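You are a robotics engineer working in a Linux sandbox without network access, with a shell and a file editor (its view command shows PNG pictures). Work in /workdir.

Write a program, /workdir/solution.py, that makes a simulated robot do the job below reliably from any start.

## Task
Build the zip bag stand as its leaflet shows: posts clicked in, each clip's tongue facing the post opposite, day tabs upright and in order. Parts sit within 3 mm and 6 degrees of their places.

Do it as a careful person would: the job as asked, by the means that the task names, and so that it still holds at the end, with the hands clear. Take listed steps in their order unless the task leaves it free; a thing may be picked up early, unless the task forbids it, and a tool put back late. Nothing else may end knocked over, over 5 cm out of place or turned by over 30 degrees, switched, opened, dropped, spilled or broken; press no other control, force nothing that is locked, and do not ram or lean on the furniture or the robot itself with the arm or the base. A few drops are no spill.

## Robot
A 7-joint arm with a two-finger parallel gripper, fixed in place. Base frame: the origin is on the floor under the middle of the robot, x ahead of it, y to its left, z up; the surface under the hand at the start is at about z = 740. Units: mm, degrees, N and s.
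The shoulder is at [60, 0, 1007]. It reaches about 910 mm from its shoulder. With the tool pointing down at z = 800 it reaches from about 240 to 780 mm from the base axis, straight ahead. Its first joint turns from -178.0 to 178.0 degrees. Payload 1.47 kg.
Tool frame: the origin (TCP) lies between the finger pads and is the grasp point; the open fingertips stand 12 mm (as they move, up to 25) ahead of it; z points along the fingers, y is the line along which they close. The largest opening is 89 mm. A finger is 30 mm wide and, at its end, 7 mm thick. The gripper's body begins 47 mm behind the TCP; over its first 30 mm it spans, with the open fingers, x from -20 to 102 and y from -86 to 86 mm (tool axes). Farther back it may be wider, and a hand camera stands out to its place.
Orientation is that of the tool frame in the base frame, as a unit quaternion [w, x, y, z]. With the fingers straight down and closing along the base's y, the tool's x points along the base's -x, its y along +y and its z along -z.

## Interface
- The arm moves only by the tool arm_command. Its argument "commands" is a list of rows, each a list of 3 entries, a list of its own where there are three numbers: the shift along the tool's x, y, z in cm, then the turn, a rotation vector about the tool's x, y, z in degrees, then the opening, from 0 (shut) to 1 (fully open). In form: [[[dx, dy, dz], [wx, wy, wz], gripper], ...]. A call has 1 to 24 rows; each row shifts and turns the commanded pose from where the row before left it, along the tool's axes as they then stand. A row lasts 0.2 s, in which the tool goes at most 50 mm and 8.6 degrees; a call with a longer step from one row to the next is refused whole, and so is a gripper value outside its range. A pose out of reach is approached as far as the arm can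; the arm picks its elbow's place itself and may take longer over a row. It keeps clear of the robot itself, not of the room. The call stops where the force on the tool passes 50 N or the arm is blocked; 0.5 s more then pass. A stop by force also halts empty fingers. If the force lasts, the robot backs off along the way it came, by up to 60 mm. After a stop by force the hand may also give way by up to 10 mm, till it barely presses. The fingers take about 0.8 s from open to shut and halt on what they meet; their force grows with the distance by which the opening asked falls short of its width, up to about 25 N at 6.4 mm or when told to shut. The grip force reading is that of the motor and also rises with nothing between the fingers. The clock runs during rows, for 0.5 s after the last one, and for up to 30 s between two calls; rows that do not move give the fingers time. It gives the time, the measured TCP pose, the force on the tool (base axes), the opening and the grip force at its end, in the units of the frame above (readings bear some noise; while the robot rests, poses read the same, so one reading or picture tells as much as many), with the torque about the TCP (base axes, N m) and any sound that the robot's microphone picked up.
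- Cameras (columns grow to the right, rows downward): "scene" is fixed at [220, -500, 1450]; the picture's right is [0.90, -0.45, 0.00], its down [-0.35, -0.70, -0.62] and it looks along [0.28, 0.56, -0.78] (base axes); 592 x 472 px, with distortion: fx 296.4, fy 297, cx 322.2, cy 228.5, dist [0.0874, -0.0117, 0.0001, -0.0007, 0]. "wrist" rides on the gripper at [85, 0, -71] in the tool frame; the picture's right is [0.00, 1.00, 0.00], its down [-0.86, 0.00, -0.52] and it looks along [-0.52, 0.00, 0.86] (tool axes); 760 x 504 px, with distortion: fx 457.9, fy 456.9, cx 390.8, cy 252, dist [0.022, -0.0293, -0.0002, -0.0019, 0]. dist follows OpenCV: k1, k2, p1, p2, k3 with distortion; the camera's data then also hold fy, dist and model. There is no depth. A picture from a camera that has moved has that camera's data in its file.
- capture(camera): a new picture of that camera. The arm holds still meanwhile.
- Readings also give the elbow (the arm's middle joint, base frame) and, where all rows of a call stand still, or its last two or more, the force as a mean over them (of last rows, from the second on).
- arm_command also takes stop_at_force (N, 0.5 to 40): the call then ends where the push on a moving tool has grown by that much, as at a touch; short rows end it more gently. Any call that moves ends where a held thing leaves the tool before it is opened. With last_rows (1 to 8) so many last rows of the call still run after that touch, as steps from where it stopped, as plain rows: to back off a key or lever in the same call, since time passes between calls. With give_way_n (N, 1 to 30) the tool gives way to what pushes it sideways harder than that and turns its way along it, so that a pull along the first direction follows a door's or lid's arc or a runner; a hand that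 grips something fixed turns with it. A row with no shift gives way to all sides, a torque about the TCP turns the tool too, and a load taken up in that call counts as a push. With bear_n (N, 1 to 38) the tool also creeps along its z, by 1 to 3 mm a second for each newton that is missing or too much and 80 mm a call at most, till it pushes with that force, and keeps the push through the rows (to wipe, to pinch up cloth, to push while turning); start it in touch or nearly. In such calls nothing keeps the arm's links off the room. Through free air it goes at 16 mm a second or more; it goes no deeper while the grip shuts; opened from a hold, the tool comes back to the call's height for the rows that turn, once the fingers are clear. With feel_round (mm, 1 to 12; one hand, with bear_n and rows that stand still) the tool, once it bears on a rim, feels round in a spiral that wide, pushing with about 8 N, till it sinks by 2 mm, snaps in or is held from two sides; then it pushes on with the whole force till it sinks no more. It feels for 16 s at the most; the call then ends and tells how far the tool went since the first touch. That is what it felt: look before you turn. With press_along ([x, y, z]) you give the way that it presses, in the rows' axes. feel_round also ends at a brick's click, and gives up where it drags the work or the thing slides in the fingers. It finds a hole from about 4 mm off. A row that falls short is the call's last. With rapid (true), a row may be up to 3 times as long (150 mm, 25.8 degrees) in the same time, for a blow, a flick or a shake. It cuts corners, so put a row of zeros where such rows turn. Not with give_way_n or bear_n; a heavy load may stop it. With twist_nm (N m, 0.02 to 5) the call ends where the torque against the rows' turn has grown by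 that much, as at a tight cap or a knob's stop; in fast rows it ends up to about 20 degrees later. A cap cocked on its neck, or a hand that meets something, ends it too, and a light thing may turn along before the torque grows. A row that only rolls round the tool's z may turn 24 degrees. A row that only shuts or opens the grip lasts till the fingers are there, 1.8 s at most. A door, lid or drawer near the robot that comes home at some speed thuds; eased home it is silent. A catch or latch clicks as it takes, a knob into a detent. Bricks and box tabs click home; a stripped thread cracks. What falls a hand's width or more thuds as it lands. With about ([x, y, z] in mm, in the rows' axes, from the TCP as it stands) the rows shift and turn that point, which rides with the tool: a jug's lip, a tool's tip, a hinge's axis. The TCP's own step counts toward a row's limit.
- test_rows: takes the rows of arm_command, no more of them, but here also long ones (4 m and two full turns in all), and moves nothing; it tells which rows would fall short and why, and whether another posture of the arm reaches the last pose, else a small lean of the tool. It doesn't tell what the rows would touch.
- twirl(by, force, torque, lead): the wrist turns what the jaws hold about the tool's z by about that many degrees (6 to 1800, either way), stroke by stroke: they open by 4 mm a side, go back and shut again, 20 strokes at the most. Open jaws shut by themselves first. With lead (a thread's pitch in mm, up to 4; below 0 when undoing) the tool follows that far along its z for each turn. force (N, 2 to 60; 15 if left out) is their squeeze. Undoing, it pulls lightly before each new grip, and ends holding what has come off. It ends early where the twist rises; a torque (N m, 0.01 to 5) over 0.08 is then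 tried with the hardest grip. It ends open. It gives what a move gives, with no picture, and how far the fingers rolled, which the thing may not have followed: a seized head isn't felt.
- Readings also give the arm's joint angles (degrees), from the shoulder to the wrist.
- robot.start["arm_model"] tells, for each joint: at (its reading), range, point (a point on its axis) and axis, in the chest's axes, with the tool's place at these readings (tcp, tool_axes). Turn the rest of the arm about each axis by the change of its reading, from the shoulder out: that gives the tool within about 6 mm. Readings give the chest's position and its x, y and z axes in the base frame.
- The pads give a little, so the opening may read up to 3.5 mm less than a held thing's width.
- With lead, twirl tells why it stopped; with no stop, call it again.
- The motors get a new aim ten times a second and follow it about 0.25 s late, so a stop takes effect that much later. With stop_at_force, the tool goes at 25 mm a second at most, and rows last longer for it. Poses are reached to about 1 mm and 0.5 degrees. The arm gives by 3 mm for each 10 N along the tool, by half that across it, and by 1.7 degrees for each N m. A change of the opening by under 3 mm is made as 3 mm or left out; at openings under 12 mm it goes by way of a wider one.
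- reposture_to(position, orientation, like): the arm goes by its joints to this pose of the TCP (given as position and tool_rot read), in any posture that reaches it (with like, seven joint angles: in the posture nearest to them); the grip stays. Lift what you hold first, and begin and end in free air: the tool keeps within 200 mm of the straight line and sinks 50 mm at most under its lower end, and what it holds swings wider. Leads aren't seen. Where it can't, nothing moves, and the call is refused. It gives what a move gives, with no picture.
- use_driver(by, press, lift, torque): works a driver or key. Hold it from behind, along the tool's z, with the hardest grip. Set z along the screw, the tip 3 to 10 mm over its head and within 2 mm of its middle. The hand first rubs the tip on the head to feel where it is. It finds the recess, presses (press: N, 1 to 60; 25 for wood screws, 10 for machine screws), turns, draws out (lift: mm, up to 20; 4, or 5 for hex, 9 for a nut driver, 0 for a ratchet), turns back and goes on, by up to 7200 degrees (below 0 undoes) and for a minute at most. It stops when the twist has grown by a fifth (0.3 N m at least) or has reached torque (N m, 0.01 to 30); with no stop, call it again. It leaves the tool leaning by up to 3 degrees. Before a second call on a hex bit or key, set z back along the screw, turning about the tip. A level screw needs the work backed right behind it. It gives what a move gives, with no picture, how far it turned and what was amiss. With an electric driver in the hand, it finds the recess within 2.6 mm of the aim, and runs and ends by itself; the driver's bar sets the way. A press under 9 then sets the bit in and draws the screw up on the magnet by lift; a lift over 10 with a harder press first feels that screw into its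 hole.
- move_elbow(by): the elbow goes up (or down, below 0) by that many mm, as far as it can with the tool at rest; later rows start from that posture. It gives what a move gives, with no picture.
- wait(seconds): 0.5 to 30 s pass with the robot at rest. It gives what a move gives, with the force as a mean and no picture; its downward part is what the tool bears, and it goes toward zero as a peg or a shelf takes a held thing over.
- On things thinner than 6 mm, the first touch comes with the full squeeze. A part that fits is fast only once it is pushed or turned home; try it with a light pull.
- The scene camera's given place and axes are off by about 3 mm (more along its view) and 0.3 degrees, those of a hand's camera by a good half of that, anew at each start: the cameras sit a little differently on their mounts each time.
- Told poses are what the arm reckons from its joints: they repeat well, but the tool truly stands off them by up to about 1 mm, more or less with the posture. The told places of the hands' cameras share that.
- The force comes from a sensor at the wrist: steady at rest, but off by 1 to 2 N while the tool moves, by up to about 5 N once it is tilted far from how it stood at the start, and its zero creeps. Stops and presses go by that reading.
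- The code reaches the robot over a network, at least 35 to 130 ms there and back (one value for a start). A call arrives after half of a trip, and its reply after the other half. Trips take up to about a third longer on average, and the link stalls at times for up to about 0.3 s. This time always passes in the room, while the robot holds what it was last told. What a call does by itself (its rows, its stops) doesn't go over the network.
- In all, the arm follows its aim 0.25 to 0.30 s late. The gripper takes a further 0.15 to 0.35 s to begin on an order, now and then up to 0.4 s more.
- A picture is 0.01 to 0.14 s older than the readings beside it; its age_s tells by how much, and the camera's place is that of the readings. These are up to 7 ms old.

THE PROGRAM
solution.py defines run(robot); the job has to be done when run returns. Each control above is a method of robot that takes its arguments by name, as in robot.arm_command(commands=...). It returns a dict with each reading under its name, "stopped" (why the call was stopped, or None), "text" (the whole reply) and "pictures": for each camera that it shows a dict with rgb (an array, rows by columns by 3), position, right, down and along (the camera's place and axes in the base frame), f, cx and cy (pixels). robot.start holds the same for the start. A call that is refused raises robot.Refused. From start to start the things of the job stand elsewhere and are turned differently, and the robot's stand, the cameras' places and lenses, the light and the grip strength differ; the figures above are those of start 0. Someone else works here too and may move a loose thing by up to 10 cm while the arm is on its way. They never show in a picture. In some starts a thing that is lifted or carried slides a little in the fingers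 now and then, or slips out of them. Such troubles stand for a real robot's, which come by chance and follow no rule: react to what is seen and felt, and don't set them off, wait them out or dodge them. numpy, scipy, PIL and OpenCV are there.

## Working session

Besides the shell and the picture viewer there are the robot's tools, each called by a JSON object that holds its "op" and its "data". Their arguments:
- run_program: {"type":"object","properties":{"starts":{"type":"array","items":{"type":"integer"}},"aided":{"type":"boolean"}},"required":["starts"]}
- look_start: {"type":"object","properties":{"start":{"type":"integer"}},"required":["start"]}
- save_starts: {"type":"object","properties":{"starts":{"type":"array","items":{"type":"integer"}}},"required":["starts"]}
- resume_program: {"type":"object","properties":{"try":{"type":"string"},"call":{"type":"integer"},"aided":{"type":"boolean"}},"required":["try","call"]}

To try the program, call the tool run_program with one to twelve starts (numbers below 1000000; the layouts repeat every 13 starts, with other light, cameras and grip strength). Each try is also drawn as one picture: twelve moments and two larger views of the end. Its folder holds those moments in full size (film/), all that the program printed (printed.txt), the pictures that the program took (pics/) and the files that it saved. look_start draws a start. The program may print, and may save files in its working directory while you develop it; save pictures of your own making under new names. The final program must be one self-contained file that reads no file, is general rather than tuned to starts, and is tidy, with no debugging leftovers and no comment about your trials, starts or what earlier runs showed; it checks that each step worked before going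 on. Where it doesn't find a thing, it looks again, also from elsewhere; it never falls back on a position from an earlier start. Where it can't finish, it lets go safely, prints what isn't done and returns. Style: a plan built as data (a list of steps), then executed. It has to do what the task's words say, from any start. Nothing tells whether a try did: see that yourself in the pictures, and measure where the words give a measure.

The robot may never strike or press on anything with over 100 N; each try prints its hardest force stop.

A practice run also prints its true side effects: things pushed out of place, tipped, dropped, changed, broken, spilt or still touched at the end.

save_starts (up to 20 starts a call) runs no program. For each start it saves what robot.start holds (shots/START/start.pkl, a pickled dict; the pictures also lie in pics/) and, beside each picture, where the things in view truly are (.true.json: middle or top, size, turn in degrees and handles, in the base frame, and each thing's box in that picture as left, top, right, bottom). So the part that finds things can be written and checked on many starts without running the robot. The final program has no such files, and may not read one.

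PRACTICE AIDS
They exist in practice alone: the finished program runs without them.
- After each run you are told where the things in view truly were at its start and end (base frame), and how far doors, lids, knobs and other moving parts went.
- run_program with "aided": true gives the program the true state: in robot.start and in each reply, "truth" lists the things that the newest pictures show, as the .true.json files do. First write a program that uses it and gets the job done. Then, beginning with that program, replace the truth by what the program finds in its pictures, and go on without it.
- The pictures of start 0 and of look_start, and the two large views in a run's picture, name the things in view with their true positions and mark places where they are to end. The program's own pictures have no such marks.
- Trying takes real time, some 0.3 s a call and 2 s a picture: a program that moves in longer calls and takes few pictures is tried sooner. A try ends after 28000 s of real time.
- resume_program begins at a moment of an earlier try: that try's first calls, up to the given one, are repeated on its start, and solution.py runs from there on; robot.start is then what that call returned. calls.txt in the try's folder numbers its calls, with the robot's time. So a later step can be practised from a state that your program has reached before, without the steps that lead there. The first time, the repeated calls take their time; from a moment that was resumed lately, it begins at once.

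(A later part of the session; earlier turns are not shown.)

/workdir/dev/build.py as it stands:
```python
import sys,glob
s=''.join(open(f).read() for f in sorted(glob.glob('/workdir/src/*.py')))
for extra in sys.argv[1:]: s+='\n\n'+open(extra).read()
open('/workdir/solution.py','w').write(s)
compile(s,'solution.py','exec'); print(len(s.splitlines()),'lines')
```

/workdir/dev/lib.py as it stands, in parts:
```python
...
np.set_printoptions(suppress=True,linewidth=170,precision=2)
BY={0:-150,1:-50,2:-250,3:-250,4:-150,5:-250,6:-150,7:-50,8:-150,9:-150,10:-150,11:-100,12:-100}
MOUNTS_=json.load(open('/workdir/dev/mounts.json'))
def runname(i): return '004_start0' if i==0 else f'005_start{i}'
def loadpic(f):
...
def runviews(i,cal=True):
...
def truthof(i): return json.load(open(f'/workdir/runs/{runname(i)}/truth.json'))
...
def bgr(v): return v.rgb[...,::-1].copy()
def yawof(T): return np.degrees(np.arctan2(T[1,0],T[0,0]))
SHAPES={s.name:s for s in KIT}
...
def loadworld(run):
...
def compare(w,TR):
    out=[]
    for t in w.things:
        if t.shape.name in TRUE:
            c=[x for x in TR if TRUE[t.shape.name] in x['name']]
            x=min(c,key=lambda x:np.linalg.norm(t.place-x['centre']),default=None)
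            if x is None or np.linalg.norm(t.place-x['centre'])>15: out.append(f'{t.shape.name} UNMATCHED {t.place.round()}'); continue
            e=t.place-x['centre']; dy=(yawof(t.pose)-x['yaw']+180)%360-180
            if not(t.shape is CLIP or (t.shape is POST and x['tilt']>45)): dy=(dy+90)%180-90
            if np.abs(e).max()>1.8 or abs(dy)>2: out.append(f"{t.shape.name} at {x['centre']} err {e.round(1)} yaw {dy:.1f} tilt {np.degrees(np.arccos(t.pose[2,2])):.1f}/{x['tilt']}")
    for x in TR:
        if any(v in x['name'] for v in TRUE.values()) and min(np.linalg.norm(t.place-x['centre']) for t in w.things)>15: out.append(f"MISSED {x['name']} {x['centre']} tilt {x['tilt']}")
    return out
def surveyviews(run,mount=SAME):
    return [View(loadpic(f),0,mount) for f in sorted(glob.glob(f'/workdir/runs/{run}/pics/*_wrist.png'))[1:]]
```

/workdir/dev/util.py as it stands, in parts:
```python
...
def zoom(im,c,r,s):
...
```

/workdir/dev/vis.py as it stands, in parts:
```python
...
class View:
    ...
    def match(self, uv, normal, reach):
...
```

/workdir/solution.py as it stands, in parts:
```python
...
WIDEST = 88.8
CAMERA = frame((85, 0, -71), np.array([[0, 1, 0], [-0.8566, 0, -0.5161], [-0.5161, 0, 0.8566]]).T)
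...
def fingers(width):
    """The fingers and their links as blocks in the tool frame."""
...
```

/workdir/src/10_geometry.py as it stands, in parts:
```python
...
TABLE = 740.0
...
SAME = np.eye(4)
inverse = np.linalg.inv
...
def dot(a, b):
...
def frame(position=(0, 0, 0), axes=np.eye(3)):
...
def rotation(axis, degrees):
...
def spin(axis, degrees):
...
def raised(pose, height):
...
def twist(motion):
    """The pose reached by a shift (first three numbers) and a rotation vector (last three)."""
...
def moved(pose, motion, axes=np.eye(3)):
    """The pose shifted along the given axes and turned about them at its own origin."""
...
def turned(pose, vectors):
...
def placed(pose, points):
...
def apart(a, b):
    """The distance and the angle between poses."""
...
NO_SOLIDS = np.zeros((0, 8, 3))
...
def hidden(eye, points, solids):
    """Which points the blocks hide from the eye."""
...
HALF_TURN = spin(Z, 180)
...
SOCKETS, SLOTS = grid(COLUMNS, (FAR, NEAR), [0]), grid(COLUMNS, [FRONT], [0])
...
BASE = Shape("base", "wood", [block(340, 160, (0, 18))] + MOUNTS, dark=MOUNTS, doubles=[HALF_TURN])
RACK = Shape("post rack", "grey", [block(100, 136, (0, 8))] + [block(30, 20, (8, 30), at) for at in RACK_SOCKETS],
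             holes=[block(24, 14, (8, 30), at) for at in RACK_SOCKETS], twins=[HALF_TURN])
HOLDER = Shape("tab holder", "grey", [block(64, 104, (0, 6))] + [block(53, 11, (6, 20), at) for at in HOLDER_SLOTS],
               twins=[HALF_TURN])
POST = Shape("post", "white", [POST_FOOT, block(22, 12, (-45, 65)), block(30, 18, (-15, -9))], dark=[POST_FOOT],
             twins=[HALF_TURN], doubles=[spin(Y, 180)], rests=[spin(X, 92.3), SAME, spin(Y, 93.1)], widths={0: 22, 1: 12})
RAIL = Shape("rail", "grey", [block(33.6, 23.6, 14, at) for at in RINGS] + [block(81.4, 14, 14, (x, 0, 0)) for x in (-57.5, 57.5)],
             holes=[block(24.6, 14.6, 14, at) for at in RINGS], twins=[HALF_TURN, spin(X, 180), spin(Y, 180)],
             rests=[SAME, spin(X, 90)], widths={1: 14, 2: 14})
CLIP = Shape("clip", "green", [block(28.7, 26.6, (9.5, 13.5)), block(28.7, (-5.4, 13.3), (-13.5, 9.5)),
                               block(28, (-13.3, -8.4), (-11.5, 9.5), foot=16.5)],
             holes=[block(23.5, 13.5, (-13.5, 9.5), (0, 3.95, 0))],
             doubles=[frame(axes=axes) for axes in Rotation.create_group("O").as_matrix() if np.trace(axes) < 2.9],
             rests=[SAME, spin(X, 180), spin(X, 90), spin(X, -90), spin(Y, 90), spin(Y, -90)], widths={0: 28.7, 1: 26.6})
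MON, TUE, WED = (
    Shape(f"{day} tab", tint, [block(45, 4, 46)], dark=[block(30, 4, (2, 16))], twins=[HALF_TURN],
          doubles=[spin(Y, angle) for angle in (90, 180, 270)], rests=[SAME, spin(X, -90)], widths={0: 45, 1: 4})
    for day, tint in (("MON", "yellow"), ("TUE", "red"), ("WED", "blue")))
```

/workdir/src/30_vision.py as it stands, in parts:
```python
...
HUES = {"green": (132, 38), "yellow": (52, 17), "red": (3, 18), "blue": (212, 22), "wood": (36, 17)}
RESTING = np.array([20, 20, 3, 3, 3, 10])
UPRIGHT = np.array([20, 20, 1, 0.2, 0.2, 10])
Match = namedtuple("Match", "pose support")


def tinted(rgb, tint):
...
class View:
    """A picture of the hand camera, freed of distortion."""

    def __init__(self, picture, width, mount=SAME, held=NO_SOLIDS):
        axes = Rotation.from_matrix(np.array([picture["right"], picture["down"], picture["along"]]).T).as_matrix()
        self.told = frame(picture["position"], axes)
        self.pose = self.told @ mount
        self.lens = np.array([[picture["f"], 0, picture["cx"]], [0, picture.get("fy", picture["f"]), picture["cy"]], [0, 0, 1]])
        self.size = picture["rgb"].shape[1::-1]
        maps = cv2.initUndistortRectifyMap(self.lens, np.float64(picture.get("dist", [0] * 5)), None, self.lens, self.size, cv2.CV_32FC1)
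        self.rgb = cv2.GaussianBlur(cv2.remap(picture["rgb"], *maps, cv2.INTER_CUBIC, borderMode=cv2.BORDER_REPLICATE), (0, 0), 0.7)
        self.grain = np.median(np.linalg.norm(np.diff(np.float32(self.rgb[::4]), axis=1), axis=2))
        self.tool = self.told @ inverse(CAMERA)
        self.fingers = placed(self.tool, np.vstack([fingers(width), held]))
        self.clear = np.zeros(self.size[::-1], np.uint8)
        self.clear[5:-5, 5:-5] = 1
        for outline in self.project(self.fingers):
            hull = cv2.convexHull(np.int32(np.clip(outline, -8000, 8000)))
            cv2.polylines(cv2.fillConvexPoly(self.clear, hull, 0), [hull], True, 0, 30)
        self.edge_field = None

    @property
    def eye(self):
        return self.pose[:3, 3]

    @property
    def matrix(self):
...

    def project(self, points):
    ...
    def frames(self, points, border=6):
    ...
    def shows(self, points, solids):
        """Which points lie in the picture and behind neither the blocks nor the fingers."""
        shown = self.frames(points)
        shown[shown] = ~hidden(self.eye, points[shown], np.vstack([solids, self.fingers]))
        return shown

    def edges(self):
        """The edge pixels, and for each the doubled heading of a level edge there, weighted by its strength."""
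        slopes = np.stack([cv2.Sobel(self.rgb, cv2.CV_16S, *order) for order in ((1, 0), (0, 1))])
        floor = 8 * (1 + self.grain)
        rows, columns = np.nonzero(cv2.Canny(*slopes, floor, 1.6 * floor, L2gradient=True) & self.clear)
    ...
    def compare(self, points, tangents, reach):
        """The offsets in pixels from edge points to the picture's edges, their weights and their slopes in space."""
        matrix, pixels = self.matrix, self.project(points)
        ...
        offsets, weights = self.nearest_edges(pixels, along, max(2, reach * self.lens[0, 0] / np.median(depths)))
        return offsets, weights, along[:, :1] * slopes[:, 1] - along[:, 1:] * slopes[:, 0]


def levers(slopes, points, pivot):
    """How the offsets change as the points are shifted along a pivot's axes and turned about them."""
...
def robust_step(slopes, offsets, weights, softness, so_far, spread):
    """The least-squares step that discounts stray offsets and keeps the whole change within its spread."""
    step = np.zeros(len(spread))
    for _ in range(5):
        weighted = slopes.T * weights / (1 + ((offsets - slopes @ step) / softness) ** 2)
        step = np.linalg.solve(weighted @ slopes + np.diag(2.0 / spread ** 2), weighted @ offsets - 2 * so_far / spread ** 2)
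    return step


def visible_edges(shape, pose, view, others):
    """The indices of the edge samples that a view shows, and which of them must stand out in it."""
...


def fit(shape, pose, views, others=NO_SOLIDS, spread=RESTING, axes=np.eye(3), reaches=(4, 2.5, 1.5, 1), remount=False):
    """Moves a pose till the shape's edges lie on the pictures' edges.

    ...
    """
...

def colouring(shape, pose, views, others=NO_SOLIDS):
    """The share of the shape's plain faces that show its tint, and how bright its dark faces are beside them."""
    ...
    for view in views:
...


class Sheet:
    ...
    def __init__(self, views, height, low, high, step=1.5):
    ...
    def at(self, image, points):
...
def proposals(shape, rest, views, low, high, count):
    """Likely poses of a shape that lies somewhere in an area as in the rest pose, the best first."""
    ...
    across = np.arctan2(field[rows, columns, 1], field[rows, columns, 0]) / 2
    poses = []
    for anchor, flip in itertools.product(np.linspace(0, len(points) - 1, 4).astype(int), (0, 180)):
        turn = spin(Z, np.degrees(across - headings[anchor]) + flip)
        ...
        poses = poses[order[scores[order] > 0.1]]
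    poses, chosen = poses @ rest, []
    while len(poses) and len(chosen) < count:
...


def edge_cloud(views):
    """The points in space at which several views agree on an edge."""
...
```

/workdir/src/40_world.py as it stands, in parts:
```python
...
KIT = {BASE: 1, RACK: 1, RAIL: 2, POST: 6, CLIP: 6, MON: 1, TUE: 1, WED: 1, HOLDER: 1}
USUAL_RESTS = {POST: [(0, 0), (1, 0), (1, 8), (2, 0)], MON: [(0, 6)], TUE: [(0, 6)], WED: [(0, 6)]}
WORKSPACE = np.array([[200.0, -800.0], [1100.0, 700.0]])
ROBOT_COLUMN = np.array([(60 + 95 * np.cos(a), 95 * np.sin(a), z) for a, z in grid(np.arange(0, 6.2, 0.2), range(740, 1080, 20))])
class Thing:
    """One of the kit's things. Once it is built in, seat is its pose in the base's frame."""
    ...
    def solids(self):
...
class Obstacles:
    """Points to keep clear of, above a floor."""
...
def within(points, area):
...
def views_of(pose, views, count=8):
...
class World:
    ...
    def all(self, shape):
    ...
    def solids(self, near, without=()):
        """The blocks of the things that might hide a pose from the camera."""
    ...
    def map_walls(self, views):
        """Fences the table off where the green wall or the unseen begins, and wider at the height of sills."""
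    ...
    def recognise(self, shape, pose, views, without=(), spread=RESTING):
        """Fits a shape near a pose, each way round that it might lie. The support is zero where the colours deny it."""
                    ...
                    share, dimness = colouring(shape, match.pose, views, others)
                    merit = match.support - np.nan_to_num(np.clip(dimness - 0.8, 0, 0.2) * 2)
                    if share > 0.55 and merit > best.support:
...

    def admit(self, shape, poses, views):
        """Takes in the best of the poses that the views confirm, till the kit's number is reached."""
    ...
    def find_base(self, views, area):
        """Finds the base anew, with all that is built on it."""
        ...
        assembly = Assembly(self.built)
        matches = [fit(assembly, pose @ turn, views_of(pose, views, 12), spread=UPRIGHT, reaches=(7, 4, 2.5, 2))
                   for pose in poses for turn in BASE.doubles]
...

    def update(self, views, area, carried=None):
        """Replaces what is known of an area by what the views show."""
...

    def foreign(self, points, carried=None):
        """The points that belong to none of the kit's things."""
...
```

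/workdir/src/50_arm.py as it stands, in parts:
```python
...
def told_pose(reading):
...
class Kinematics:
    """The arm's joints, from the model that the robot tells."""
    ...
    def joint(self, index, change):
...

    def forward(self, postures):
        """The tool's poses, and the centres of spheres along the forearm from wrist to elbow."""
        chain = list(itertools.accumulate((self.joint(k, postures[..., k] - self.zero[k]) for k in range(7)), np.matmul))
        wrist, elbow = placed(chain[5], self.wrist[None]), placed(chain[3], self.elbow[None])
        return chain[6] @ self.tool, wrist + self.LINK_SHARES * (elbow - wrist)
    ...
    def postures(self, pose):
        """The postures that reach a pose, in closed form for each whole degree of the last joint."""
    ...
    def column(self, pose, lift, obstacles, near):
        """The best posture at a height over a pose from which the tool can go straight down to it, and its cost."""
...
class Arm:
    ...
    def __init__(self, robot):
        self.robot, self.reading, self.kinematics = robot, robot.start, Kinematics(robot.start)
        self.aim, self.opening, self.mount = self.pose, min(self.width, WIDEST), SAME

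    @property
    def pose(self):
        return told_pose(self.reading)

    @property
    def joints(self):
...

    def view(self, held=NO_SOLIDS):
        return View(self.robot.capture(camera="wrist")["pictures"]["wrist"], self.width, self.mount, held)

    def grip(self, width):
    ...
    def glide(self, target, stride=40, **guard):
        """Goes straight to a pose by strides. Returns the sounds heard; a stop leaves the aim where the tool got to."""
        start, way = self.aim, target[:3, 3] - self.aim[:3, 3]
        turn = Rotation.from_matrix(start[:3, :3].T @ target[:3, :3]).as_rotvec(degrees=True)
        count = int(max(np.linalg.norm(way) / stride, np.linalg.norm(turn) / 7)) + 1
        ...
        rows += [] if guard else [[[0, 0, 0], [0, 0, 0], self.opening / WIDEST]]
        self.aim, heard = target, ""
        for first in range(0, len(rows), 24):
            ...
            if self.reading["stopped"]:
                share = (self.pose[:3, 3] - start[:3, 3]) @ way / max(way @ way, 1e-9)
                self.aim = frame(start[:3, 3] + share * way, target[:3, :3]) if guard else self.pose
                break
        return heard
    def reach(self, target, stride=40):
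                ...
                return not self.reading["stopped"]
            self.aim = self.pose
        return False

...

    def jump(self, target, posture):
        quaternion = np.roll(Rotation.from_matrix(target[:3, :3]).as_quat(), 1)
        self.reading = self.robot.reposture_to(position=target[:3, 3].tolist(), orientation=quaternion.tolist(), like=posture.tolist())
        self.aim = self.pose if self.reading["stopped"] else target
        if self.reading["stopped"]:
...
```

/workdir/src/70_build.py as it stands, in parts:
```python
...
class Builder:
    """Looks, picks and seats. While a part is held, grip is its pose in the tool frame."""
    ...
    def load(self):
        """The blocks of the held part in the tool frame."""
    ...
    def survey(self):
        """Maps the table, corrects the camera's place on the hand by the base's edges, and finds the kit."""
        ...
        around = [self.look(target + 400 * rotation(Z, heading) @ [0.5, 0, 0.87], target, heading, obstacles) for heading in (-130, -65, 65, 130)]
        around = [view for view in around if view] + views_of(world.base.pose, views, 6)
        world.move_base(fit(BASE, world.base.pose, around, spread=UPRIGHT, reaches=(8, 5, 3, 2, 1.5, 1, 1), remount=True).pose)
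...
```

```bash
cd /workdir && sed -i 's/11:-100,12:-100/11:-100,12:-50/' dev/lib.py && cat > dev/t10.py <<'E'
from lib import *
for run in sys.argv[1:]:
    i=int(run.split('start')[1])
    V=surveyviews(run,twist(np.array(MOUNTS_[str(i)])))
    ages=[json.load(open(f))['age_s'] for f in sorted(glob.glob(f'/workdir/runs/{run}/pics/*_wrist.json'))[1:]]
    B=frame((592.6,BY[i],740))@spin(Z,-90); print(run)
    for k,v in enumerate(V):
        if v.frames(placed(B,SOCKETS)).sum()>=5:
            m=fit(BASE,B,[v],spread=np.array([20,20,.02,.002,.002,10]),reaches=(8,8,5,5,3,2,1.5,1))
            print(' ',k,v.eye.round(),(m.pose[:2,3]-B[:2,3]).round(1),'%.2f sup %.2f'%(yawof(m.pose)+90,m.support),ages[k])
E
python3 dev/t10.py 010_start9 005_start9; grep -o "[a-z ]*base[^;]*" runs/005_start9/truth.json | head -3; head -12 runs/010_start9/calls.txt
```

```text
010_start9
  0 [ 437. -292. 1173.] [0.2 2.8] 0.41 sup 0.88 0.056
  2 [ 445.  -22. 1173.] [1.9 4.8] 0.53 sup 0.82 0.032
  8 [ 551.   82. 1173.] [-0.8 -1.5] 0.21 sup 0.82 0.026
  9 [ 527.  -44. 1174.] [0.7 4.3] 0.53 sup 0.85 0.027
  10 [ 514. -177. 1173.] [-1.1  3.4] 0.34 sup 0.78 0.029
  11 [ 543. -274. 1173.] [-0.6  3.3] 0.39 sup 0.84 0.041
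  12 [ 646. -286. 1173.] [-0.1  3.7] 0.28 sup 0.86 0.047
  13 [ 663. -141. 1174.] [-1.1  2.1] 0.35 sup 0.87 0.03
  14 [ 648.  -35. 1173.] [-0.8  1. ] 0.33 sup 0.81 0.048
  15 [ 649.   74. 1173.] [-1.1  0.4] 0.29 sup 0.81 0.051
  20 [ 748.   73. 1172.] [-1.8  0. ] 0.22 sup 0.78 0.027
  21 [ 749.  -47. 1173.] [-2.   0.4] 0.35 sup 0.77 0.029
  22 [ 741. -143. 1173.] [-1.3  1.4] 0.30 sup 0.76 0.041
  23 [ 733. -275. 1173.] [-1.7  2.4] 0.32 sup 0.79 0.027
  38 [ 465. -299. 1090.] [-1.   2.3] 0.36 sup 0.77 0.057
  39 [ 677. -328. 1090.] [-1.5  1.8] 0.35 sup 0.86 0.028
  40 [ 678.   35. 1090.] [-0.8  1.7] 0.47 sup 0.72 0.026
  41 [ 464.    7. 1090.] [-1.1  2.5] 0.27 sup 0.77 0.03
005_start9
  0 [ 448. -282. 1174.] [-0.2  3.5] 0.50 sup 0.83 0.056
  1 [ 447. -160. 1173.] [-0.2  3.5] 0.40 sup 0.84 0.045
  2 [ 448.  -40. 1174.] [0.2 2.7] 0.34 sup 0.82 0.034
  9 [ 558.  -41. 1175.] [-0.9  2.2] 0.37 sup 0.81 0.049
  10 [ 558. -161. 1174.] [-0.9  2. ] 0.33 sup 0.83 0.054
  11 [ 558. -281. 1173.] [-0.9  3.1] 0.39 sup 0.89 0.026
  12 [ 667. -283. 1172.] [-1.1  2.6] 0.42 sup 0.73 0.046
  13 [ 669. -161. 1174.] [-0.9  1.9] 0.35 sup 0.79 0.045
  14 [ 670.  -43. 1174.] [-1.3  1. ] 0.28 sup 0.74 0.032
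  15 [ 667.   79. 1173.] [-1.2  0.4] 0.28 sup 0.74 0.047
  20 [ 777.   79. 1173.] [-2.3  0.1] 0.04 sup 0.54 0.034
  21 [ 777.  -40. 1173.] [-2.4 -1.5] 0.12 sup 0.50 0.049
  22 [ 776. -164. 1173.] [-1.5  1.8] 0.31 sup 0.53 0.048
  23 [ 778. -281. 1173.] [-1.8  1.8] 0.28 sup 0.49 0.047
  24 [ 588. -151. 1069.] [-0.4  2.5] 0.43 sup 0.75 0.039
  25 [ 437. -151. 1026.] [3.5 2. ] 0.34 sup 0.41 0.053
  26 [ 590. -205. 1084.] [-1.2  1.4] 0.24 sup 0.87 0.049
  27 [ 589. -323. 1015.] [-1.   2.2] 0.39 sup 0.80 0.032
  28 [ 480. -213. 1041.] [-0.5  2.1] 0.37 sup 0.77 0.026
  29 [ 481.  -87. 1041.] [-0.6  1.9] 0.18 sup 0.77 0.034
  30 [ 591.  -97. 1084.] [-0.9  2.3] 0.51 sup 0.74 0.037
  31 [ 591.   22. 1014.] [-1.   1.9] 0.49 sup 0.77 0.049
1 1.4 s arm_command
2 3.2 s arm_command
3 6.6 s reposture_to
4 6.6 s capture
5 8.5 s reposture_to
6 8.6 s capture
7 9.8 s reposture_to
8 9.9 s capture
9 14.7 s reposture_to
10 16.9 s reposture_to
11 16.9 s capture
12 18.4 s reposture_to
```

```bash
cd /workdir && cat > dev/t11.py <<'E'
from lib import *
import re
def joints_of(run):
    Q=[]
    for l in open(f'/workdir/runs/{run}/log.txt'):
        if l.startswith(('go','jump')): Q.append(json.loads(re.search(r' q (\[[^\]]*\])',l).group(1)))
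    return np.array(Q[1:])
def jac(K,q,view):
    chain=list(itertools.accumulate((K.joint(k,q[k]-K.zero[k]) for k in range(7)),np.matmul))
    J=[]
    for k in range(7):
        a=chain[k][:3,:3]@K.axes[k]; p=placed(chain[k],K.points[k][None])[0]; R=view.told[:3,:3]
        J.append(np.r_[np.radians(np.cross(a,view.told[:3,3]-p))@R,a@R])
    return np.hstack([np.eye(6),np.array(J).T])
def bundle(things,V,J,prior,reaches=(5,5,3,3,2,1.5,1,1)):
    P=len(prior); poses=[t.pose for t in things]; x=np.zeros(P); n=len(things); tot=np.zeros(P+6*n)
    spread=np.r_[prior,np.concatenate([[20,20,3,3,3,10] if t.shape is not BASE else [20,20,.05,.005,.005,10] for t in things])]
    for st,reach in enumerate(reaches):
        for v,j in zip(V,J): v.pose=v.told@twist(j@x)
        if st%2==0: seen=[[(k,*visible_edges(t.shape,p,v,W.solids(p,[t]))) for k,v in enumerate(V) if v.frames(p[:3,3],15)] for t,p in zip(things,poses)]
        rows=[]
        for m,(t,p) in enumerate(zip(things,poses)):
            for k,sh,ol in seen[m]:
                if ol.sum()<6: continue
                v=V[k]; pts=placed(p,t.shape.edges[sh]); o,w,s=v.compare(pts,turned(p,t.shape.tangents[sh]),reach)
                A=np.zeros((len(o),P+6*n),np.float32); A[:,:P]=-levers(s,pts,v.pose)@J[k]; A[:,P+6*m:P+6*m+6]=levers(s,pts,frame(p[:3,3]))
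                rows.append((A,o,w*np.where(ol,1,.5),ol,np.full(len(o),k)))
        A,o,w,ol,kk=(np.concatenate(c) for c in zip(*rows))
        step=robust_step(A,o,w,0.45*reach,tot,spread); tot+=step; x=tot[:P]
        poses=[moved(p,step[P+6*m:P+6*m+6]) for m,p in enumerate(poses)]
    r=o-A@step
    return x,poses,np.mean((np.abs(r)<1)[ol&(w>0)]),np.median(np.abs(r)[ol&(w>0)])
for i in map(int,sys.argv[1:]):
    run=runname(i); V=runviews(i,False); Q=joints_of(run); K=Kinematics(pickle.load(open(f'/workdir/shots/{i}/start.pkl','rb')))
    W,d=loadworld(f'010_start{i}'); J=[jac(K,q,v) for q,v in zip(Q,V)]; assert len(Q)==len(V),(len(Q),len(V))
    things=[t for t in W.things if t.shape in(BASE,POST,RAIL,CLIP,RACK)]; TR=truthof(i)
    for name,pr in [('mount',[4,4,4,.5,.5,.5]+[1e-4]*7),('joints',[4,4,4,.5,.5,.5]+[.03]*7)]:
        x,poses,sup,med=bundle(things,V,J,np.array(pr))
        e=np.array([min((p[:3,3]-t['centre'] for t in TR),key=np.linalg.norm) for p in poses]); e=e[np.abs(e).max(1)<8]
        print(i,name,x,'in %.2f med %.2f'%(sup,med),'base',poses[0][:3,3],round(yawof(poses[0]),2),'err',e.mean(0),e.std(0))
E
python3 dev/t11.py 9 10 5 12
```

```text
9 mount [ 1.02  1.79 -3.11  0.09  0.03  0.09 -0.   -0.    0.   -0.   -0.   -0.   -0.  ] in 0.76 med 0.48 base [ 591.73 -147.65  740.53] -89.72 err [-1.27  2.21  1.97] [1.22 1.02 0.95]
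9 joints [ 1.86  1.3  -2.4   0.04 -0.14  0.11  0.   -0.1   0.07  0.12 -0.04 -0.32 -0.  ] in 0.85 med 0.34 base [ 593.6  -147.93  740.5 ] -89.72 err [0.7  1.81 0.85] [1.05 0.8  0.7 ]
10 mount [-0.66  0.07 -1.32  0.04  0.23 -0.37 -0.   -0.    0.   -0.   -0.   -0.   -0.  ] in 0.80 med 0.39 base [ 591.76 -149.89  741.33] -90.08 err [-1.35  0.02  1.88] [0.48 0.65 0.58]
10 joints [-0.56  0.1  -1.03  0.07  0.18 -0.39 -0.    0.05  0.23 -0.09 -0.01 -0.03 -0.  ] in 0.86 med 0.32 base [ 593.23 -148.22  741.29] -89.85 err [0.13 1.76 1.44] [0.6  0.48 0.61]
5 mount [ 0.53 -0.94  3.4  -0.03 -0.11  0.19  0.   -0.    0.   -0.   -0.    0.    0.  ] in 0.77 med 0.45 base [ 593.25 -250.69  739.87] -90.0 err [-0.03 -0.73 -0.63] [0.23 0.28 0.66]
5 joints [ 0.49 -0.99  3.41 -0.02 -0.11  0.18  0.   -0.    0.08 -0.07 -0.01  0.01  0.  ] in 0.78 med 0.44 base [ 594.21 -250.3   739.92] -89.9 err [ 0.91 -0.37 -0.18] [0.35 0.47 0.92]
12 mount [-0.33  1.44  0.13 -0.14  0.03  0.04  0.    0.    0.    0.    0.   -0.    0.  ] in 0.87 med 0.31 base [593.43 -50.85 739.42] -90.03 err [ 0.44 -1.1  -0.12] [0.36 0.28 0.56]
12 joints [-0.47  1.53  0.09 -0.12  0.04  0.    0.    0.01  0.03  0.01  0.02 -0.   -0.  ] in 0.87 med 0.31 base [593.33 -50.38 739.4 ] -89.97 err [ 0.39 -0.68 -0.24] [0.35 0.24 0.56]
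```

```bash
cd /workdir && python3 - <<'E'
s=open('src/30_vision.py').read()
old=s[s.index('    def __init__(self, picture'):s.index('    @property\n    def eye')]
s=s.replace(old,'''    def __init__(self, picture, blockers, sway, errors):
        """blockers are the blocks that ride with the tool; sway is how the tool moves with each joint."""
        axes = Rotation.from_matrix(np.array([picture["right"], picture["down"], picture["along"]]).T).as_matrix()
        self.told, self.blockers, self.sway = frame(picture["position"], axes) @ inverse(CAMERA), blockers, sway
        self.correct(errors)
        self.lens = np.array([[picture["f"], 0, picture["cx"]], [0, picture.get("fy", picture["f"]), picture["cy"]], [0, 0, 1]])
        self.size = picture["rgb"].shape[1::-1]
        maps = cv2.initUndistortRectifyMap(self.lens, np.float64(picture.get("dist", [0] * 5)), None, self.lens, self.size, cv2.CV_32FC1)
        self.rgb = cv2.GaussianBlur(cv2.remap(picture["rgb"], *maps, cv2.INTER_CUBIC, borderMode=cv2.BORDER_REPLICATE), (0, 0), 0.7)
        self.grain = np.median(np.linalg.norm(np.diff(np.float32(self.rgb[::4]), axis=1), axis=2))
        self.clear = np.zeros(self.size[::-1], np.uint8)
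        self.clear[5:-5, 5:-5] = 1
        for outline in self.project(placed(self.tool, blockers)):
            hull = cv2.convexHull(np.int32(np.clip(outline, -8000, 8000)))
            cv2.polylines(cv2.fillConvexPoly(self.clear, hull, 0), [hull], True, 0, 30)
        self.edge_field = None

    def correct(self, errors):
        """Sets the tool's and the camera's poses from the errors of the seven joints and of the camera's mount."""
        self.tool = self.told @ twist(self.sway @ errors[:7])
        self.pose = self.tool @ CAMERA @ twist(errors[7:])

''')
s=s.replace("np.vstack([solids, self.fingers])","np.vstack([solids, placed(self.tool, self.blockers)])")
old=s[s.index('def fit('):s.index('def colouring(')]
s=s.replace(old,'''def fit(shape, pose, views, others=NO_SOLIDS, spread=RESTING, axes=np.eye(3), reaches=(4, 2.5, 1.5, 1)):
    """Moves a pose till the shape's edges lie on the pictures' edges.

    spread is how far it is expected to shift along the axes and turn about them. The match's support
    is the share of the shape's outline that the pictures confirm, with its short edges counting for more.
    """
    change = np.zeros(6)
    for stage, reach in enumerate(reaches):
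        if stage % 2 == 0:
            seen = sightings(shape, pose, views, others)
        if not seen:
            return Match(pose, 0.0)
        rows = []
        for view, shown, outline in seen:
            points = placed(pose, shape.edges[shown])
            offsets, weights, slopes = view.compare(points, turned(pose, shape.tangents[shown]), reach)
            rows.append((levers(slopes, points, frame(pose[:3, 3], axes)), offsets, weights, outline, shown))
        slopes, offsets, weights, outline, shown = (np.concatenate(column) for column in zip(*rows))
        step = robust_step(slopes, offsets, weights * np.where(outline, 1, 0.5), 0.45 * reach, change, spread)
        pose, change = moved(pose, step, axes), change + step
    hits = (np.abs(offsets - slopes @ step) < 1.2) & (weights > 0)
    direction = np.abs(shape.tangents[shown]).argmax(1)
    counts, confirmed = np.bincount(direction, outline), np.bincount(direction, outline & hits)
    return Match(pose, np.average(confirmed / (counts + 1), weights=np.sqrt(counts)))


def calibrate(things, views, errors, reaches):
    """Adjusts the things' poses and the errors of the joints and the camera's mount till all views agree."""
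    spread = np.concatenate([ERROR_SPREAD] + [LEVEL if thing.shape is BASE else RESTING for thing in things])
    change = np.r_[errors, np.zeros(6 * len(things))]
    for stage, reach in enumerate(reaches):
        if stage % 2 == 0:
            seen = [sightings(thing.shape, thing.pose, views, NO_SOLIDS) for thing in things]
        rows = []
        for index, thing in enumerate(things):
            for view, shown, outline in seen[index]:
                points = placed(thing.pose, thing.shape.edges[shown[outline]])
                offsets, weights, slopes = view.compare(points, turned(thing.pose, thing.shape.tangents[shown[outline]]), reach)
                block = np.zeros((len(points), len(spread)), np.float32)
                block[:, :13] = -np.hstack([levers(slopes, points, view.tool) @ view.sway, levers(slopes, points, view.pose)])
                block[:, 13 + 6 * index:19 + 6 * index] = levers(slopes, points, frame(thing.place))
                rows.append((block, np.float32(offsets), np.float32(weights)))
        step = robust_step(*(np.concatenate(column) for column in zip(*rows)), 0.45 * reach, change, spread)
        change = change + step
        for thing, motion in zip(things, step[13:].reshape(-1, 6)):
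            thing.pose = moved(thing.pose, motion)
        for view in views:
            view.correct(change[:13])
    return change[:13]


''')
old=s[s.index('def visible_edges('):s.index('def fit(')]
s=s.replace(old,'''def sightings(shape, pose, views, others):
    """The views that show a shape, each with the indices of the edge samples shown and which of them must stand out."""
    seen, points, solids = [], placed(pose, shape.edges), np.vstack([placed(pose, shape.solids), others])
    for view in views:
        shown = np.nonzero(view.shows(points, solids))[0]
        facing = dot(shape.sides[shown], (placed(inverse(pose), view.eye[None]) - shape.edges[shown])[:, None]) > 0
        outline = shape.marked[shown] | (facing[:, 0] != facing[:, 1])
        if outline.sum() >= 6:
            seen.append((view, shown, outline))
    return seen


''')
s=s.replace('''        return offsets, weights, along[:, :1] * slopes[:, 1] - along[:, 1:] * slopes[:, 0]
''','''        slopes = along[:, :1] * slopes[:, 1] - along[:, 1:] * slopes[:, 0]
        grain = np.maximum(1, 0.5 * np.linalg.norm(slopes, axis=1))
        return offsets / grain, weights, slopes / grain[:, None]
''').replace('''"""The offsets in pixels from edge points to the picture's edges, their weights and their slopes in space."""''','''"""The offsets from edge points to the picture's edges, their weights and their slopes in space.

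        They count in pixels, or in half millimetres where those are larger.
        """''')
s=s.replace('''    for _ in range(5):
        weighted = slopes.T * weights / (1 + ((offsets - slopes @ step) / softness) ** 2)
''','''    for _ in range(5):
        weighted = slopes.T * (weights / (1 + ((offsets - slopes @ step.astype(slopes.dtype)) / softness) ** 2))
''')
s=s.replace('''UPRIGHT = np.array([20, 20, 1, 0.2, 0.2, 10])
''','''UPRIGHT = np.array([20, 20, 1, 0.2, 0.2, 10])
LEVEL = np.array([20, 20, 0.005, 0.002, 0.002, 10])
ERROR_SPREAD = np.array([0.02] * 7 + [1] * 3 + [0.15] * 3)
''')
# hidden(): skip blocks that cannot be in the way
s=s.replace('''        shown = self.frames(points)
        shown[shown] = ~hidden(self.eye, points[shown], np.vstack([solids, placed(self.tool, self.blockers)]))
        return shown
''','''        shown = self.frames(points)
        if shown.any():
            solids = np.vstack([solids, placed(self.tool, self.blockers)])
            pixels, outlines = self.project(points[shown]), self.project(solids)
            across = ((outlines.max(1) > pixels.min(0)) & (outlines.min(1) < pixels.max(0))).all(1)
            shown[shown] = ~hidden(self.eye, points[shown], solids[across])
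        return shown
''')
# proposals: lower memory
old=s[s.index("    poses = []\n    for anchor, flip"):s.index("    poses, chosen = poses @ rest")]
s=s.replace(old,'''
    def best(poses, samples, kept):
        some = np.linspace(0, len(points) - 1, samples).astype(int)
        doubled = 2 * (headings[some] + np.arctan2(poses[:, 1, 0], poses[:, 0, 0])[:, None])
        scores = dot(sheet.at(field, placed(poses, points[some])), np.stack([np.cos(doubled), np.sin(doubled)], -1)).mean(1)
        order = np.argsort(-scores)[:kept]
        return poses[order[scores[order] > 0.1]]

    likely = []
    for anchor, flip in itertools.product(np.linspace(0, len(points) - 1, 4).astype(int), (0, 180)):
        poses = frame(spots, rotation(Z, np.degrees(across - headings[anchor]) + flip)) @ frame(-points[anchor] * [1, 1, 0])
        likely.append(best(poses[sheet.at(coloured, placed(poses, patches)).mean(1) > 0.5], 12, 600))
    poses = best(np.vstack(likely), 100, 4000)
''')
open('src/30_vision.py','w').write(s)

s=open('src/10_geometry.py').read()
s=s.replace("[block(45, 4, 46)], dark=[block(30, 4, (2, 16))], twins=[HALF_TURN],\n          doubles=[spin(Y, angle) for angle in (90, 180, 270)], rests","[block(45, 4, 46)], twins=[HALF_TURN], rests")
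open('src/10_geometry.py','w').write(s)

s=open('src/50_arm.py').read()
s=s.replace('''    def forward(self, postures):
        """The tool's poses, and the centres of spheres along the forearm from wrist to elbow."""
        chain = list(itertools.accumulate((self.joint(k, postures[..., k] - self.zero[k]) for k in range(7)), np.matmul))
''','''    def chain(self, postures):
        return list(itertools.accumulate((self.joint(k, postures[..., k] - self.zero[k]) for k in range(7)), np.matmul))

    def sway(self, posture):
        """How the tool shifts and turns, in its own axes, for a degree more in each joint."""
        chain = np.array(self.chain(posture))
        chain = inverse(chain[6] @ self.tool) @ chain
        points, axes = placed(chain, self.points[:, None])[:, 0], turned(chain, self.axes[:, None])[:, 0]
        return np.hstack([np.radians(np.cross(points, axes)), axes]).T

    def forward(self, postures):
        """The tool's poses, and the centres of spheres along the forearm from wrist to elbow."""
        chain = self.chain(postures)
''')
s=s.replace('''        self.aim, self.opening, self.mount = self.pose, min(self.width, WIDEST), SAME

    @property
    def pose(self):
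        return told_pose(self.reading)
''','''        self.errors = np.zeros(13)
        self.told_aim, self.opening = told_pose(self.reading), min(self.width, WIDEST)

    def error(self, posture):
        """How the tool truly stands, seen from its told pose."""
        return twist(self.kinematics.sway(posture) @ self.errors[:7])

    @property
    def pose(self):
        return told_pose(self.reading) @ self.error(self.joints)

    @property
    def aim(self):
        return self.told_aim @ self.error(self.joints)
''')
s=s.replace('''View(self.robot.capture(camera="wrist")["pictures"]["wrist"], self.width, self.mount, held)''','''View(picture, np.vstack([fingers(self.width), held]), self.kinematics.sway(self.joints), self.errors)''').replace('''    def view(self, held=NO_SOLIDS):
''','''    def view(self, held=NO_SOLIDS):
        picture = self.robot.capture(camera="wrist")["pictures"]["wrist"]
''')
s=s.replace('''        start, way = self.aim, target[:3, 3] - self.aim[:3, 3]
''','''        start, target = self.told_aim, target @ inverse(self.error(self.joints))
        way = target[:3, 3] - start[:3, 3]
''').replace('self.aim, heard = target, ""','self.told_aim, heard = target, ""')
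s=s.replace('''                share = (self.pose[:3, 3] - start[:3, 3]) @ way / max(way @ way, 1e-9)
                self.aim = frame(start[:3, 3] + share * way, target[:3, :3]) if guard else self.pose
''','''                here = told_pose(self.reading)
                share = (here[:3, 3] - start[:3, 3]) @ way / max(way @ way, 1e-9)
                self.told_aim = frame(start[:3, 3] + share * way, target[:3, :3]) if guard else here
''').replace('''            self.aim = self.pose
        return False''','''            self.told_aim = told_pose(self.reading)
        return False''')
s=s.replace('''    def jump(self, target, posture):
''','''    def jump(self, target, posture):
        target = target @ inverse(self.error(posture))
''').replace('self.aim = self.pose if self.reading["stopped"] else target','self.told_aim = told_pose(self.reading) if self.reading["stopped"] else target')
open('src/50_arm.py','w').write(s)

s=open('src/40_world.py').read()
old=s[s.index('    def update('):s.index('    def foreign(')]
s=s.replace(old,'''    def find_parts(self, views, area, carried=None):
        """Replaces the loose things known in an area by those that the views show."""
        earlier = [thing for thing in self.things if thing.seat is None and thing.shape is not BASE
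                   and thing is not carried and within(thing.place, area)]
        self.things = [thing for thing in self.things if thing not in earlier]
        wider = np.clip(area + [[-100], [100]], *WORKSPACE)
        for shape, count in KIT.items():
            self.admit(shape, [thing.pose for thing in earlier if thing.shape is shape], views)
            for rest, height in USUAL_RESTS.get(shape, [(0, 0)]):
                if len(self.all(shape)) < count:
                    self.admit(shape, proposals(shape, raised(shape.rests[rest], TABLE + height), views, *wider, 2 * count + 4), views)

    def find_clutter(self, views, area, carried=None):
        """Replaces the clutter known in an area by what the views show."""
        cloud = edge_cloud(views)
        cloud = cloud[within(cloud, area) & (cloud[:, 2] > TABLE + 8)]
        cloud = self.foreign(np.vstack([self.clutter[~within(self.clutter, area)], cloud]), carried)
        self.clutter = cloud[cKDTree(cloud).query_ball_point(cloud, 12, return_length=True) >= 14]
        self.floor = TABLE

''')
s=s.replace("views_of(pose, views, 12), spread=UPRIGHT, reaches=(7, 4, 2.5, 2))","views_of(pose, views, 12), spread=LEVEL, reaches=(7, 4, 2.5, 2))")
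open('src/40_world.py','w').write(s)

s=open('src/70_build.py').read()
old=s[s.index('        around = [view for view in around if view]'):]
s=s.replace(old,'''        self.make_map(views, [view for view in around if view])

    def make_map(self, views, around):
        world, arm = self.world, self.arm
        arm.errors = calibrate([world.base], views + around, arm.errors, (8, 5, 3, 2, 1.5, 1))
        world.find_parts(views, WORKSPACE)
        arm.errors = calibrate(world.things, views + around, arm.errors, (3, 2, 1.5, 1))
        world.find_parts(views, WORKSPACE)
        world.find_clutter(views, WORKSPACE)
''')
open('src/70_build.py','w').write(s)
E
cat > dev/x_survey.py <<'E'
import pickle,time,json
def run(robot):
    t0=time.process_time()
    b=Builder(robot); T={}; Q=[]
    class R:
        Refused=robot.Refused; start=robot.start
        def __getattr__(s,n):
            def f(**k):
                if n=='capture': Q.append(b.arm.joints.tolist())
                try: o=getattr(robot,n)(**k)
                except robot.Refused as e:
                    print('refused',n,np.round(k.get('like',0)),str(e)[:80],file=open('log.txt','a')); raise
                for t in o.get('truth',[]): T[(t['name'],tuple(t['centre']))]=t
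                return o
            return f
    b.arm.robot=R(); b.make_map=lambda *a:None
    try: b.survey()
    finally: json.dump(list(T.values()),open('truth.json','w')); json.dump(Q,open('joints.json','w'))
    pickle.dump({k:v for k,v in robot.start.items() if k!='pictures'},open('start.pkl','wb'))
E
python3 dev/build.py dev/x_survey.py
```

```text
1235 lines
```

```bash
cd /workdir && python3 - <<'E'
s=open('dev/lib.py').read()
old=s[s.index('def surveyviews'):]
s=s.replace(old,'''def startof(i): return pickle.load(open(f'/workdir/shots/{i}/start.pkl','rb'))
class FakeRobot:
    class Refused(Exception): pass
    def __init__(s,i): s.start=startof(i)
def surveyviews(run,K):
    V=[]; q=K.zero; ob=Obstacles(ROBOT_COLUMN,0)
    for f in sorted(glob.glob(f'/workdir/runs/{run}/pics/*_wrist.png'))[1:]:
        v=View(loadpic(f),fingers(0),np.zeros((6,7)),np.zeros(13)); p=K.column(v.told,0,ob,q)[0]; q=q if p is None else p; v.sway=K.sway(q); V.append(v)
    return V
def saveworld(i,b): pickle.dump(dict(things=[(t.shape.name,t.pose) for t in b.world.things],clutter=b.world.clutter,walls=b.world.walls,errors=b.arm.errors),open(f'/workdir/tmp/world{i}.pkl','wb'))
def offworld(i):
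    d=pickle.load(open(f'/workdir/tmp/world{i}.pkl','rb')); b=Builder(FakeRobot(i)); w=b.world; w.things=[Thing(SHAPES[n],p) for n,p in d['things']]
    w.clutter,w.walls,w.floor=d['clutter'],d['walls'],TABLE; b.arm.errors=d['errors']; return b
''')
s=s.replace("if np.abs(e).max()>1.8 or abs(dy)>2:","if np.abs(e).max()>3 or abs(dy)>2 or abs(np.degrees(np.arccos(t.pose[2,2]))-x['tilt'])%177>3:")
open('dev/lib.py','w').write(s)
E
cat > dev/t12.py <<'E'
from lib import *
import resource
for i in map(int,sys.argv[1:]):
    run=f'010_start{i}' if i else '008_start0'; t0=time.process_time()
    b=Builder(FakeRobot(i)); V=surveyviews(run,b.arm.kinematics); C=[v for v in V if v.eye[2]<1120]; V=[v for v in V if v.eye[2]>1120]; w=b.world
    w.map_walls(V); w.find_base(V,WORKSPACE); b.make_map(V,C); saveworld(i,b)
    TR=truthof(i); e=np.array([min((t.place-x['centre'] for x in TR),key=np.linalg.norm) for t in w.things]); e=e[np.abs(e).max(1)<8]
    print(i,{s.name:len(w.all(s)) for s in KIT if len(w.all(s))!=KIT[s]},'err',e.mean(0).round(1),e.std(0).round(1),b.arm.errors[1:],'cpu %.0f rss %d'%(time.process_time()-t0,resource.getrusage(0).ru_maxrss/1e3),[c for c in compare(w,TR) if 'post UNM' not in c],flush=True)
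E
(python3 dev/t12.py 0 1 2 3 4 5 6 > tmp/a.txt 2>&1 & python3 dev/t12.py 7 8 9 10 11 12 > tmp/b.txt 2>&1; wait); cat tmp/a.txt tmp/b.txt
```

```text
0 {} err [-0.7 -0.2  0.3] [0.6 0.4 0.7] [-0.   -0.04 -0.04 -0.01 -0.01  0.    0.94  1.57 -0.11  0.06 -0.07  0.01] cpu 29 rss 349 ['TUE tab at [773.0, 95.0, 769.0] err [-1.4 -0.2  0.3] yaw -0.6 tilt 3.2/0']
1 {} err [ 0.9 -0.7  0.1] [0.4 0.5 0.8] [-0.04  0.01  0.01  0.   -0.01 -0.    0.32  1.68 -3.03 -0.4  -0.05 -0.12] cpu 28 rss 386 ['clip at [565.0, -270.0, 753.0] err [ 0.6 -1.3  1. ] yaw -0.1 tilt 89.2/0']
2 {} err [-0.3  0.6  0.5] [0.4 0.4 0.3] [-0.02 -0.   -0.04  0.04 -0.06  0.    2.13 -0.42  0.14 -0.16  0.07  0.21] cpu 28 rss 391 []
3 {'clip': 5} err [-0.4 -0.2  0. ] [0.4 0.3 0.4] [ 0.01  0.02 -0.02 -0.09  0.04  0.    0.97  0.55  0.67 -0.01 -0.09  0.06] cpu 32 rss 400 ['rail at [787.0, -281.0, 747.0] err [ 0.1 -0.4  0.1] yaw -0.4 tilt 3.3/0', 'MISSED green bag clip [327.0, -423.0, 753.0] tilt 0']
4 {} err [ 0.  -0.2  0.5] [0.3 0.3 0.7] [-0.02 -0.01 -0.04 -0.01 -0.01 -0.   -0.54 -0.58 -2.81 -0.07  0.03 -0.06] cpu 25 rss 403 ['clip at [582.0, -376.0, 753.0] err [ 0.2 -0.2  1.4] yaw 0.2 tilt 3.1/0']
5 {'tab holder': 0} err [ 0.6 -0.5  0.7] [0.3 0.4 1.4] [-0.06  0.02 -0.03  0.03  0.03  0.    0.79 -0.7   2.87  0.02 -0.11  0.16] cpu 26 rss 410 ['clip at [460.0, -385.0, 753.0] err [ 0.7 -0.4  0.5] yaw -0.2 tilt 4.6/0', 'clip at [771.0, -460.0, 753.0] err [0.6 0.1 3.7] yaw 0.3 tilt 1.2/0']
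6 {} err [ 0.8 -0.4  0.3] [0.4 0.5 0.5] [ 0.01 -0.02 -0.01 -0.01 -0.01 -0.   -0.71 -0.16 -0.02 -0.06 -0.05 -0.08] cpu 24 rss 410 []
7 {} err [-0.8  1.5 -0. ] [0.4 0.6 0.6] [-0.05 -0.01 -0.01  0.08 -0.01  0.    0.92 -0.17  3.46  0.16 -0.35  0.05] cpu 28 rss 331 ['TUE tab at [773.0, 195.0, 769.0] err [-1.2  3.1  0.2] yaw 0.2 tilt 2.2/0']
8 {} err [ 1.  -0.2  0.2] [0.3 0.3 0.5] [-0.01  0.   -0.08  0.05  0.03  0.01  2.55  0.77 -0.14 -0.03 -0.22  0.21] cpu 27 rss 393 []
9 {} err [0.4 2.  0.7] [1.2 0.9 0.6] [-0.12  0.07  0.12 -0.02 -0.31  0.    1.54  0.91 -1.78 -0.02 -0.08  0.09] cpu 28 rss 393 ['rail at [788.0, -123.0, 747.0] err [0.2 3.3 0.6] yaw -0.0 tilt 2.4/0', 'clip at [774.0, -389.0, 753.0] err [1.8 3.2 1.3] yaw 0.5 tilt 0.5/0', 'TUE tab at [773.0, 95.0, 769.0] err [-1.4  2.5  1.5] yaw 0.3 tilt 3.5/0']
10 {} err [-0.5  1.1  0.7] [0.5 0.3 0.7] [ 0.07  0.15 -0.05 -0.05 -0.05 -0.01  0.02 -0.37 -0.52  0.    0.11 -0.36] cpu 25 rss 402 []
11 {} err [-0.  -1.7 -0.2] [0.6 0.3 0.3] [-0.   -0.05 -0.08  0.05 -0.05 -0.   -1.33  2.3   2.68 -0.08 -0.16 -0.17] cpu 26 rss 402 []
12 {} err [ 0.5 -0.8  0.3] [0.4 0.5 0.6] [ 0.01  0.03 -0.03  0.02  0.01 -0.   -0.24  1.53 -0.22 -0.13  0.03  0.01] cpu 26 rss 402 []
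```

```bash
cd /workdir && python3 - <<'E'
s=open('src/30_vision.py').read()
s=s.replace("RESTING = np.array([20, 20, 3, 3, 3, 10])","RESTING = np.array([20, 20, 1, 0.4, 0.4, 10])")
s=s.replace('''                points = placed(thing.pose, thing.shape.edges[shown[outline]])
                offsets, weights, slopes = view.compare(points, turned(thing.pose, thing.shape.tangents[shown[outline]]), reach)
''','''                some = shown[outline][::3]
                points = placed(thing.pose, thing.shape.edges[some])
                offsets, weights, slopes = view.compare(points, turned(thing.pose, thing.shape.tangents[some]), reach)
''').replace("ERROR_SPREAD = np.array([0.02] * 7 + [1] * 3 + [0.15] * 3)","ERROR_SPREAD = np.array([0.035] * 7 + [1.5] * 3 + [0.2] * 3)")
open('src/30_vision.py','w').write(s)
s=open('src/40_world.py').read()
s=s.replace("merit = match.support - np.nan_to_num(np.clip(dimness - 0.8, 0, 0.2) * 2)","merit = match.support - np.nan_to_num(np.clip(dimness - 0.8, 0, 0.2) * 2) - 0.1 * (pose[2] @ double @ pose[2] < pose[2] @ pose[2] - 0.5) * (shape is CLIP)")
open('src/40_world.py','w').write(s)
E
cat > dev/t13.py <<'E'
from lib import *
def load(i):
    b=offworld(i); V=surveyviews(f'010_start{i}',b.arm.kinematics); [v.correct(b.arm.errors) for v in V]; return b,[v for v in V if v.eye[2]>1120]
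ims=[]
for i,shape,T in [(3,CLIP,frame((327,-423,753.5))@spin(Z,160)),(5,HOLDER,frame((735,38,740))@spin(Z,-114))]:
    b,V=load(i); w=b.world
    P=proposals(shape,raised(shape.rests[0],TABLE),V,*WORKSPACE,16); print([int(apart(p,T)[0]) for p in P])
    vs=views_of(T,V); m=fit(shape,T,vs,w.solids(T)); print(len(vs),m.support,colouring(shape,m.pose,vs,w.solids(T)),m.pose[:3,3],w.recognise(shape,T,V).support)
    for v in vs[:5]:
        im=bgr(v)
        for _,s,o in sightings(shape,m.pose,[v],w.solids(T)):
            for u in v.project(placed(m.pose,shape.edges[s[o]])): im[int(u[1]+.5),int(u[0]+.5)]=(0,0,255)
        ims.append(zoom(im,v.project(T[:3,3]),40 if i==3 else 80,4 if i==3 else 2))
cv2.imwrite('/workdir/tmp/a.png',tile(ims,5))
E
python3 dev/t13.py
```

```text
[338, 283, 220, 217, 207, 201, 209, 272, 212, 277, 329, 347, 289, 17, 330, 347]
7 0.7858637815317344 (np.float64(0.528604118993135), nan) [ 327.14 -423.53  753.48] 0.6364472922999546
[6, 41, 9, 393, 407, 341, 377, 33, 404, 246, 315, 341, 360, 329, 302, 336]
8 0.5100726562499294 (np.float64(0.9670300452007445), nan) [735.37  37.7  739.65] 0.5100726562499294
```

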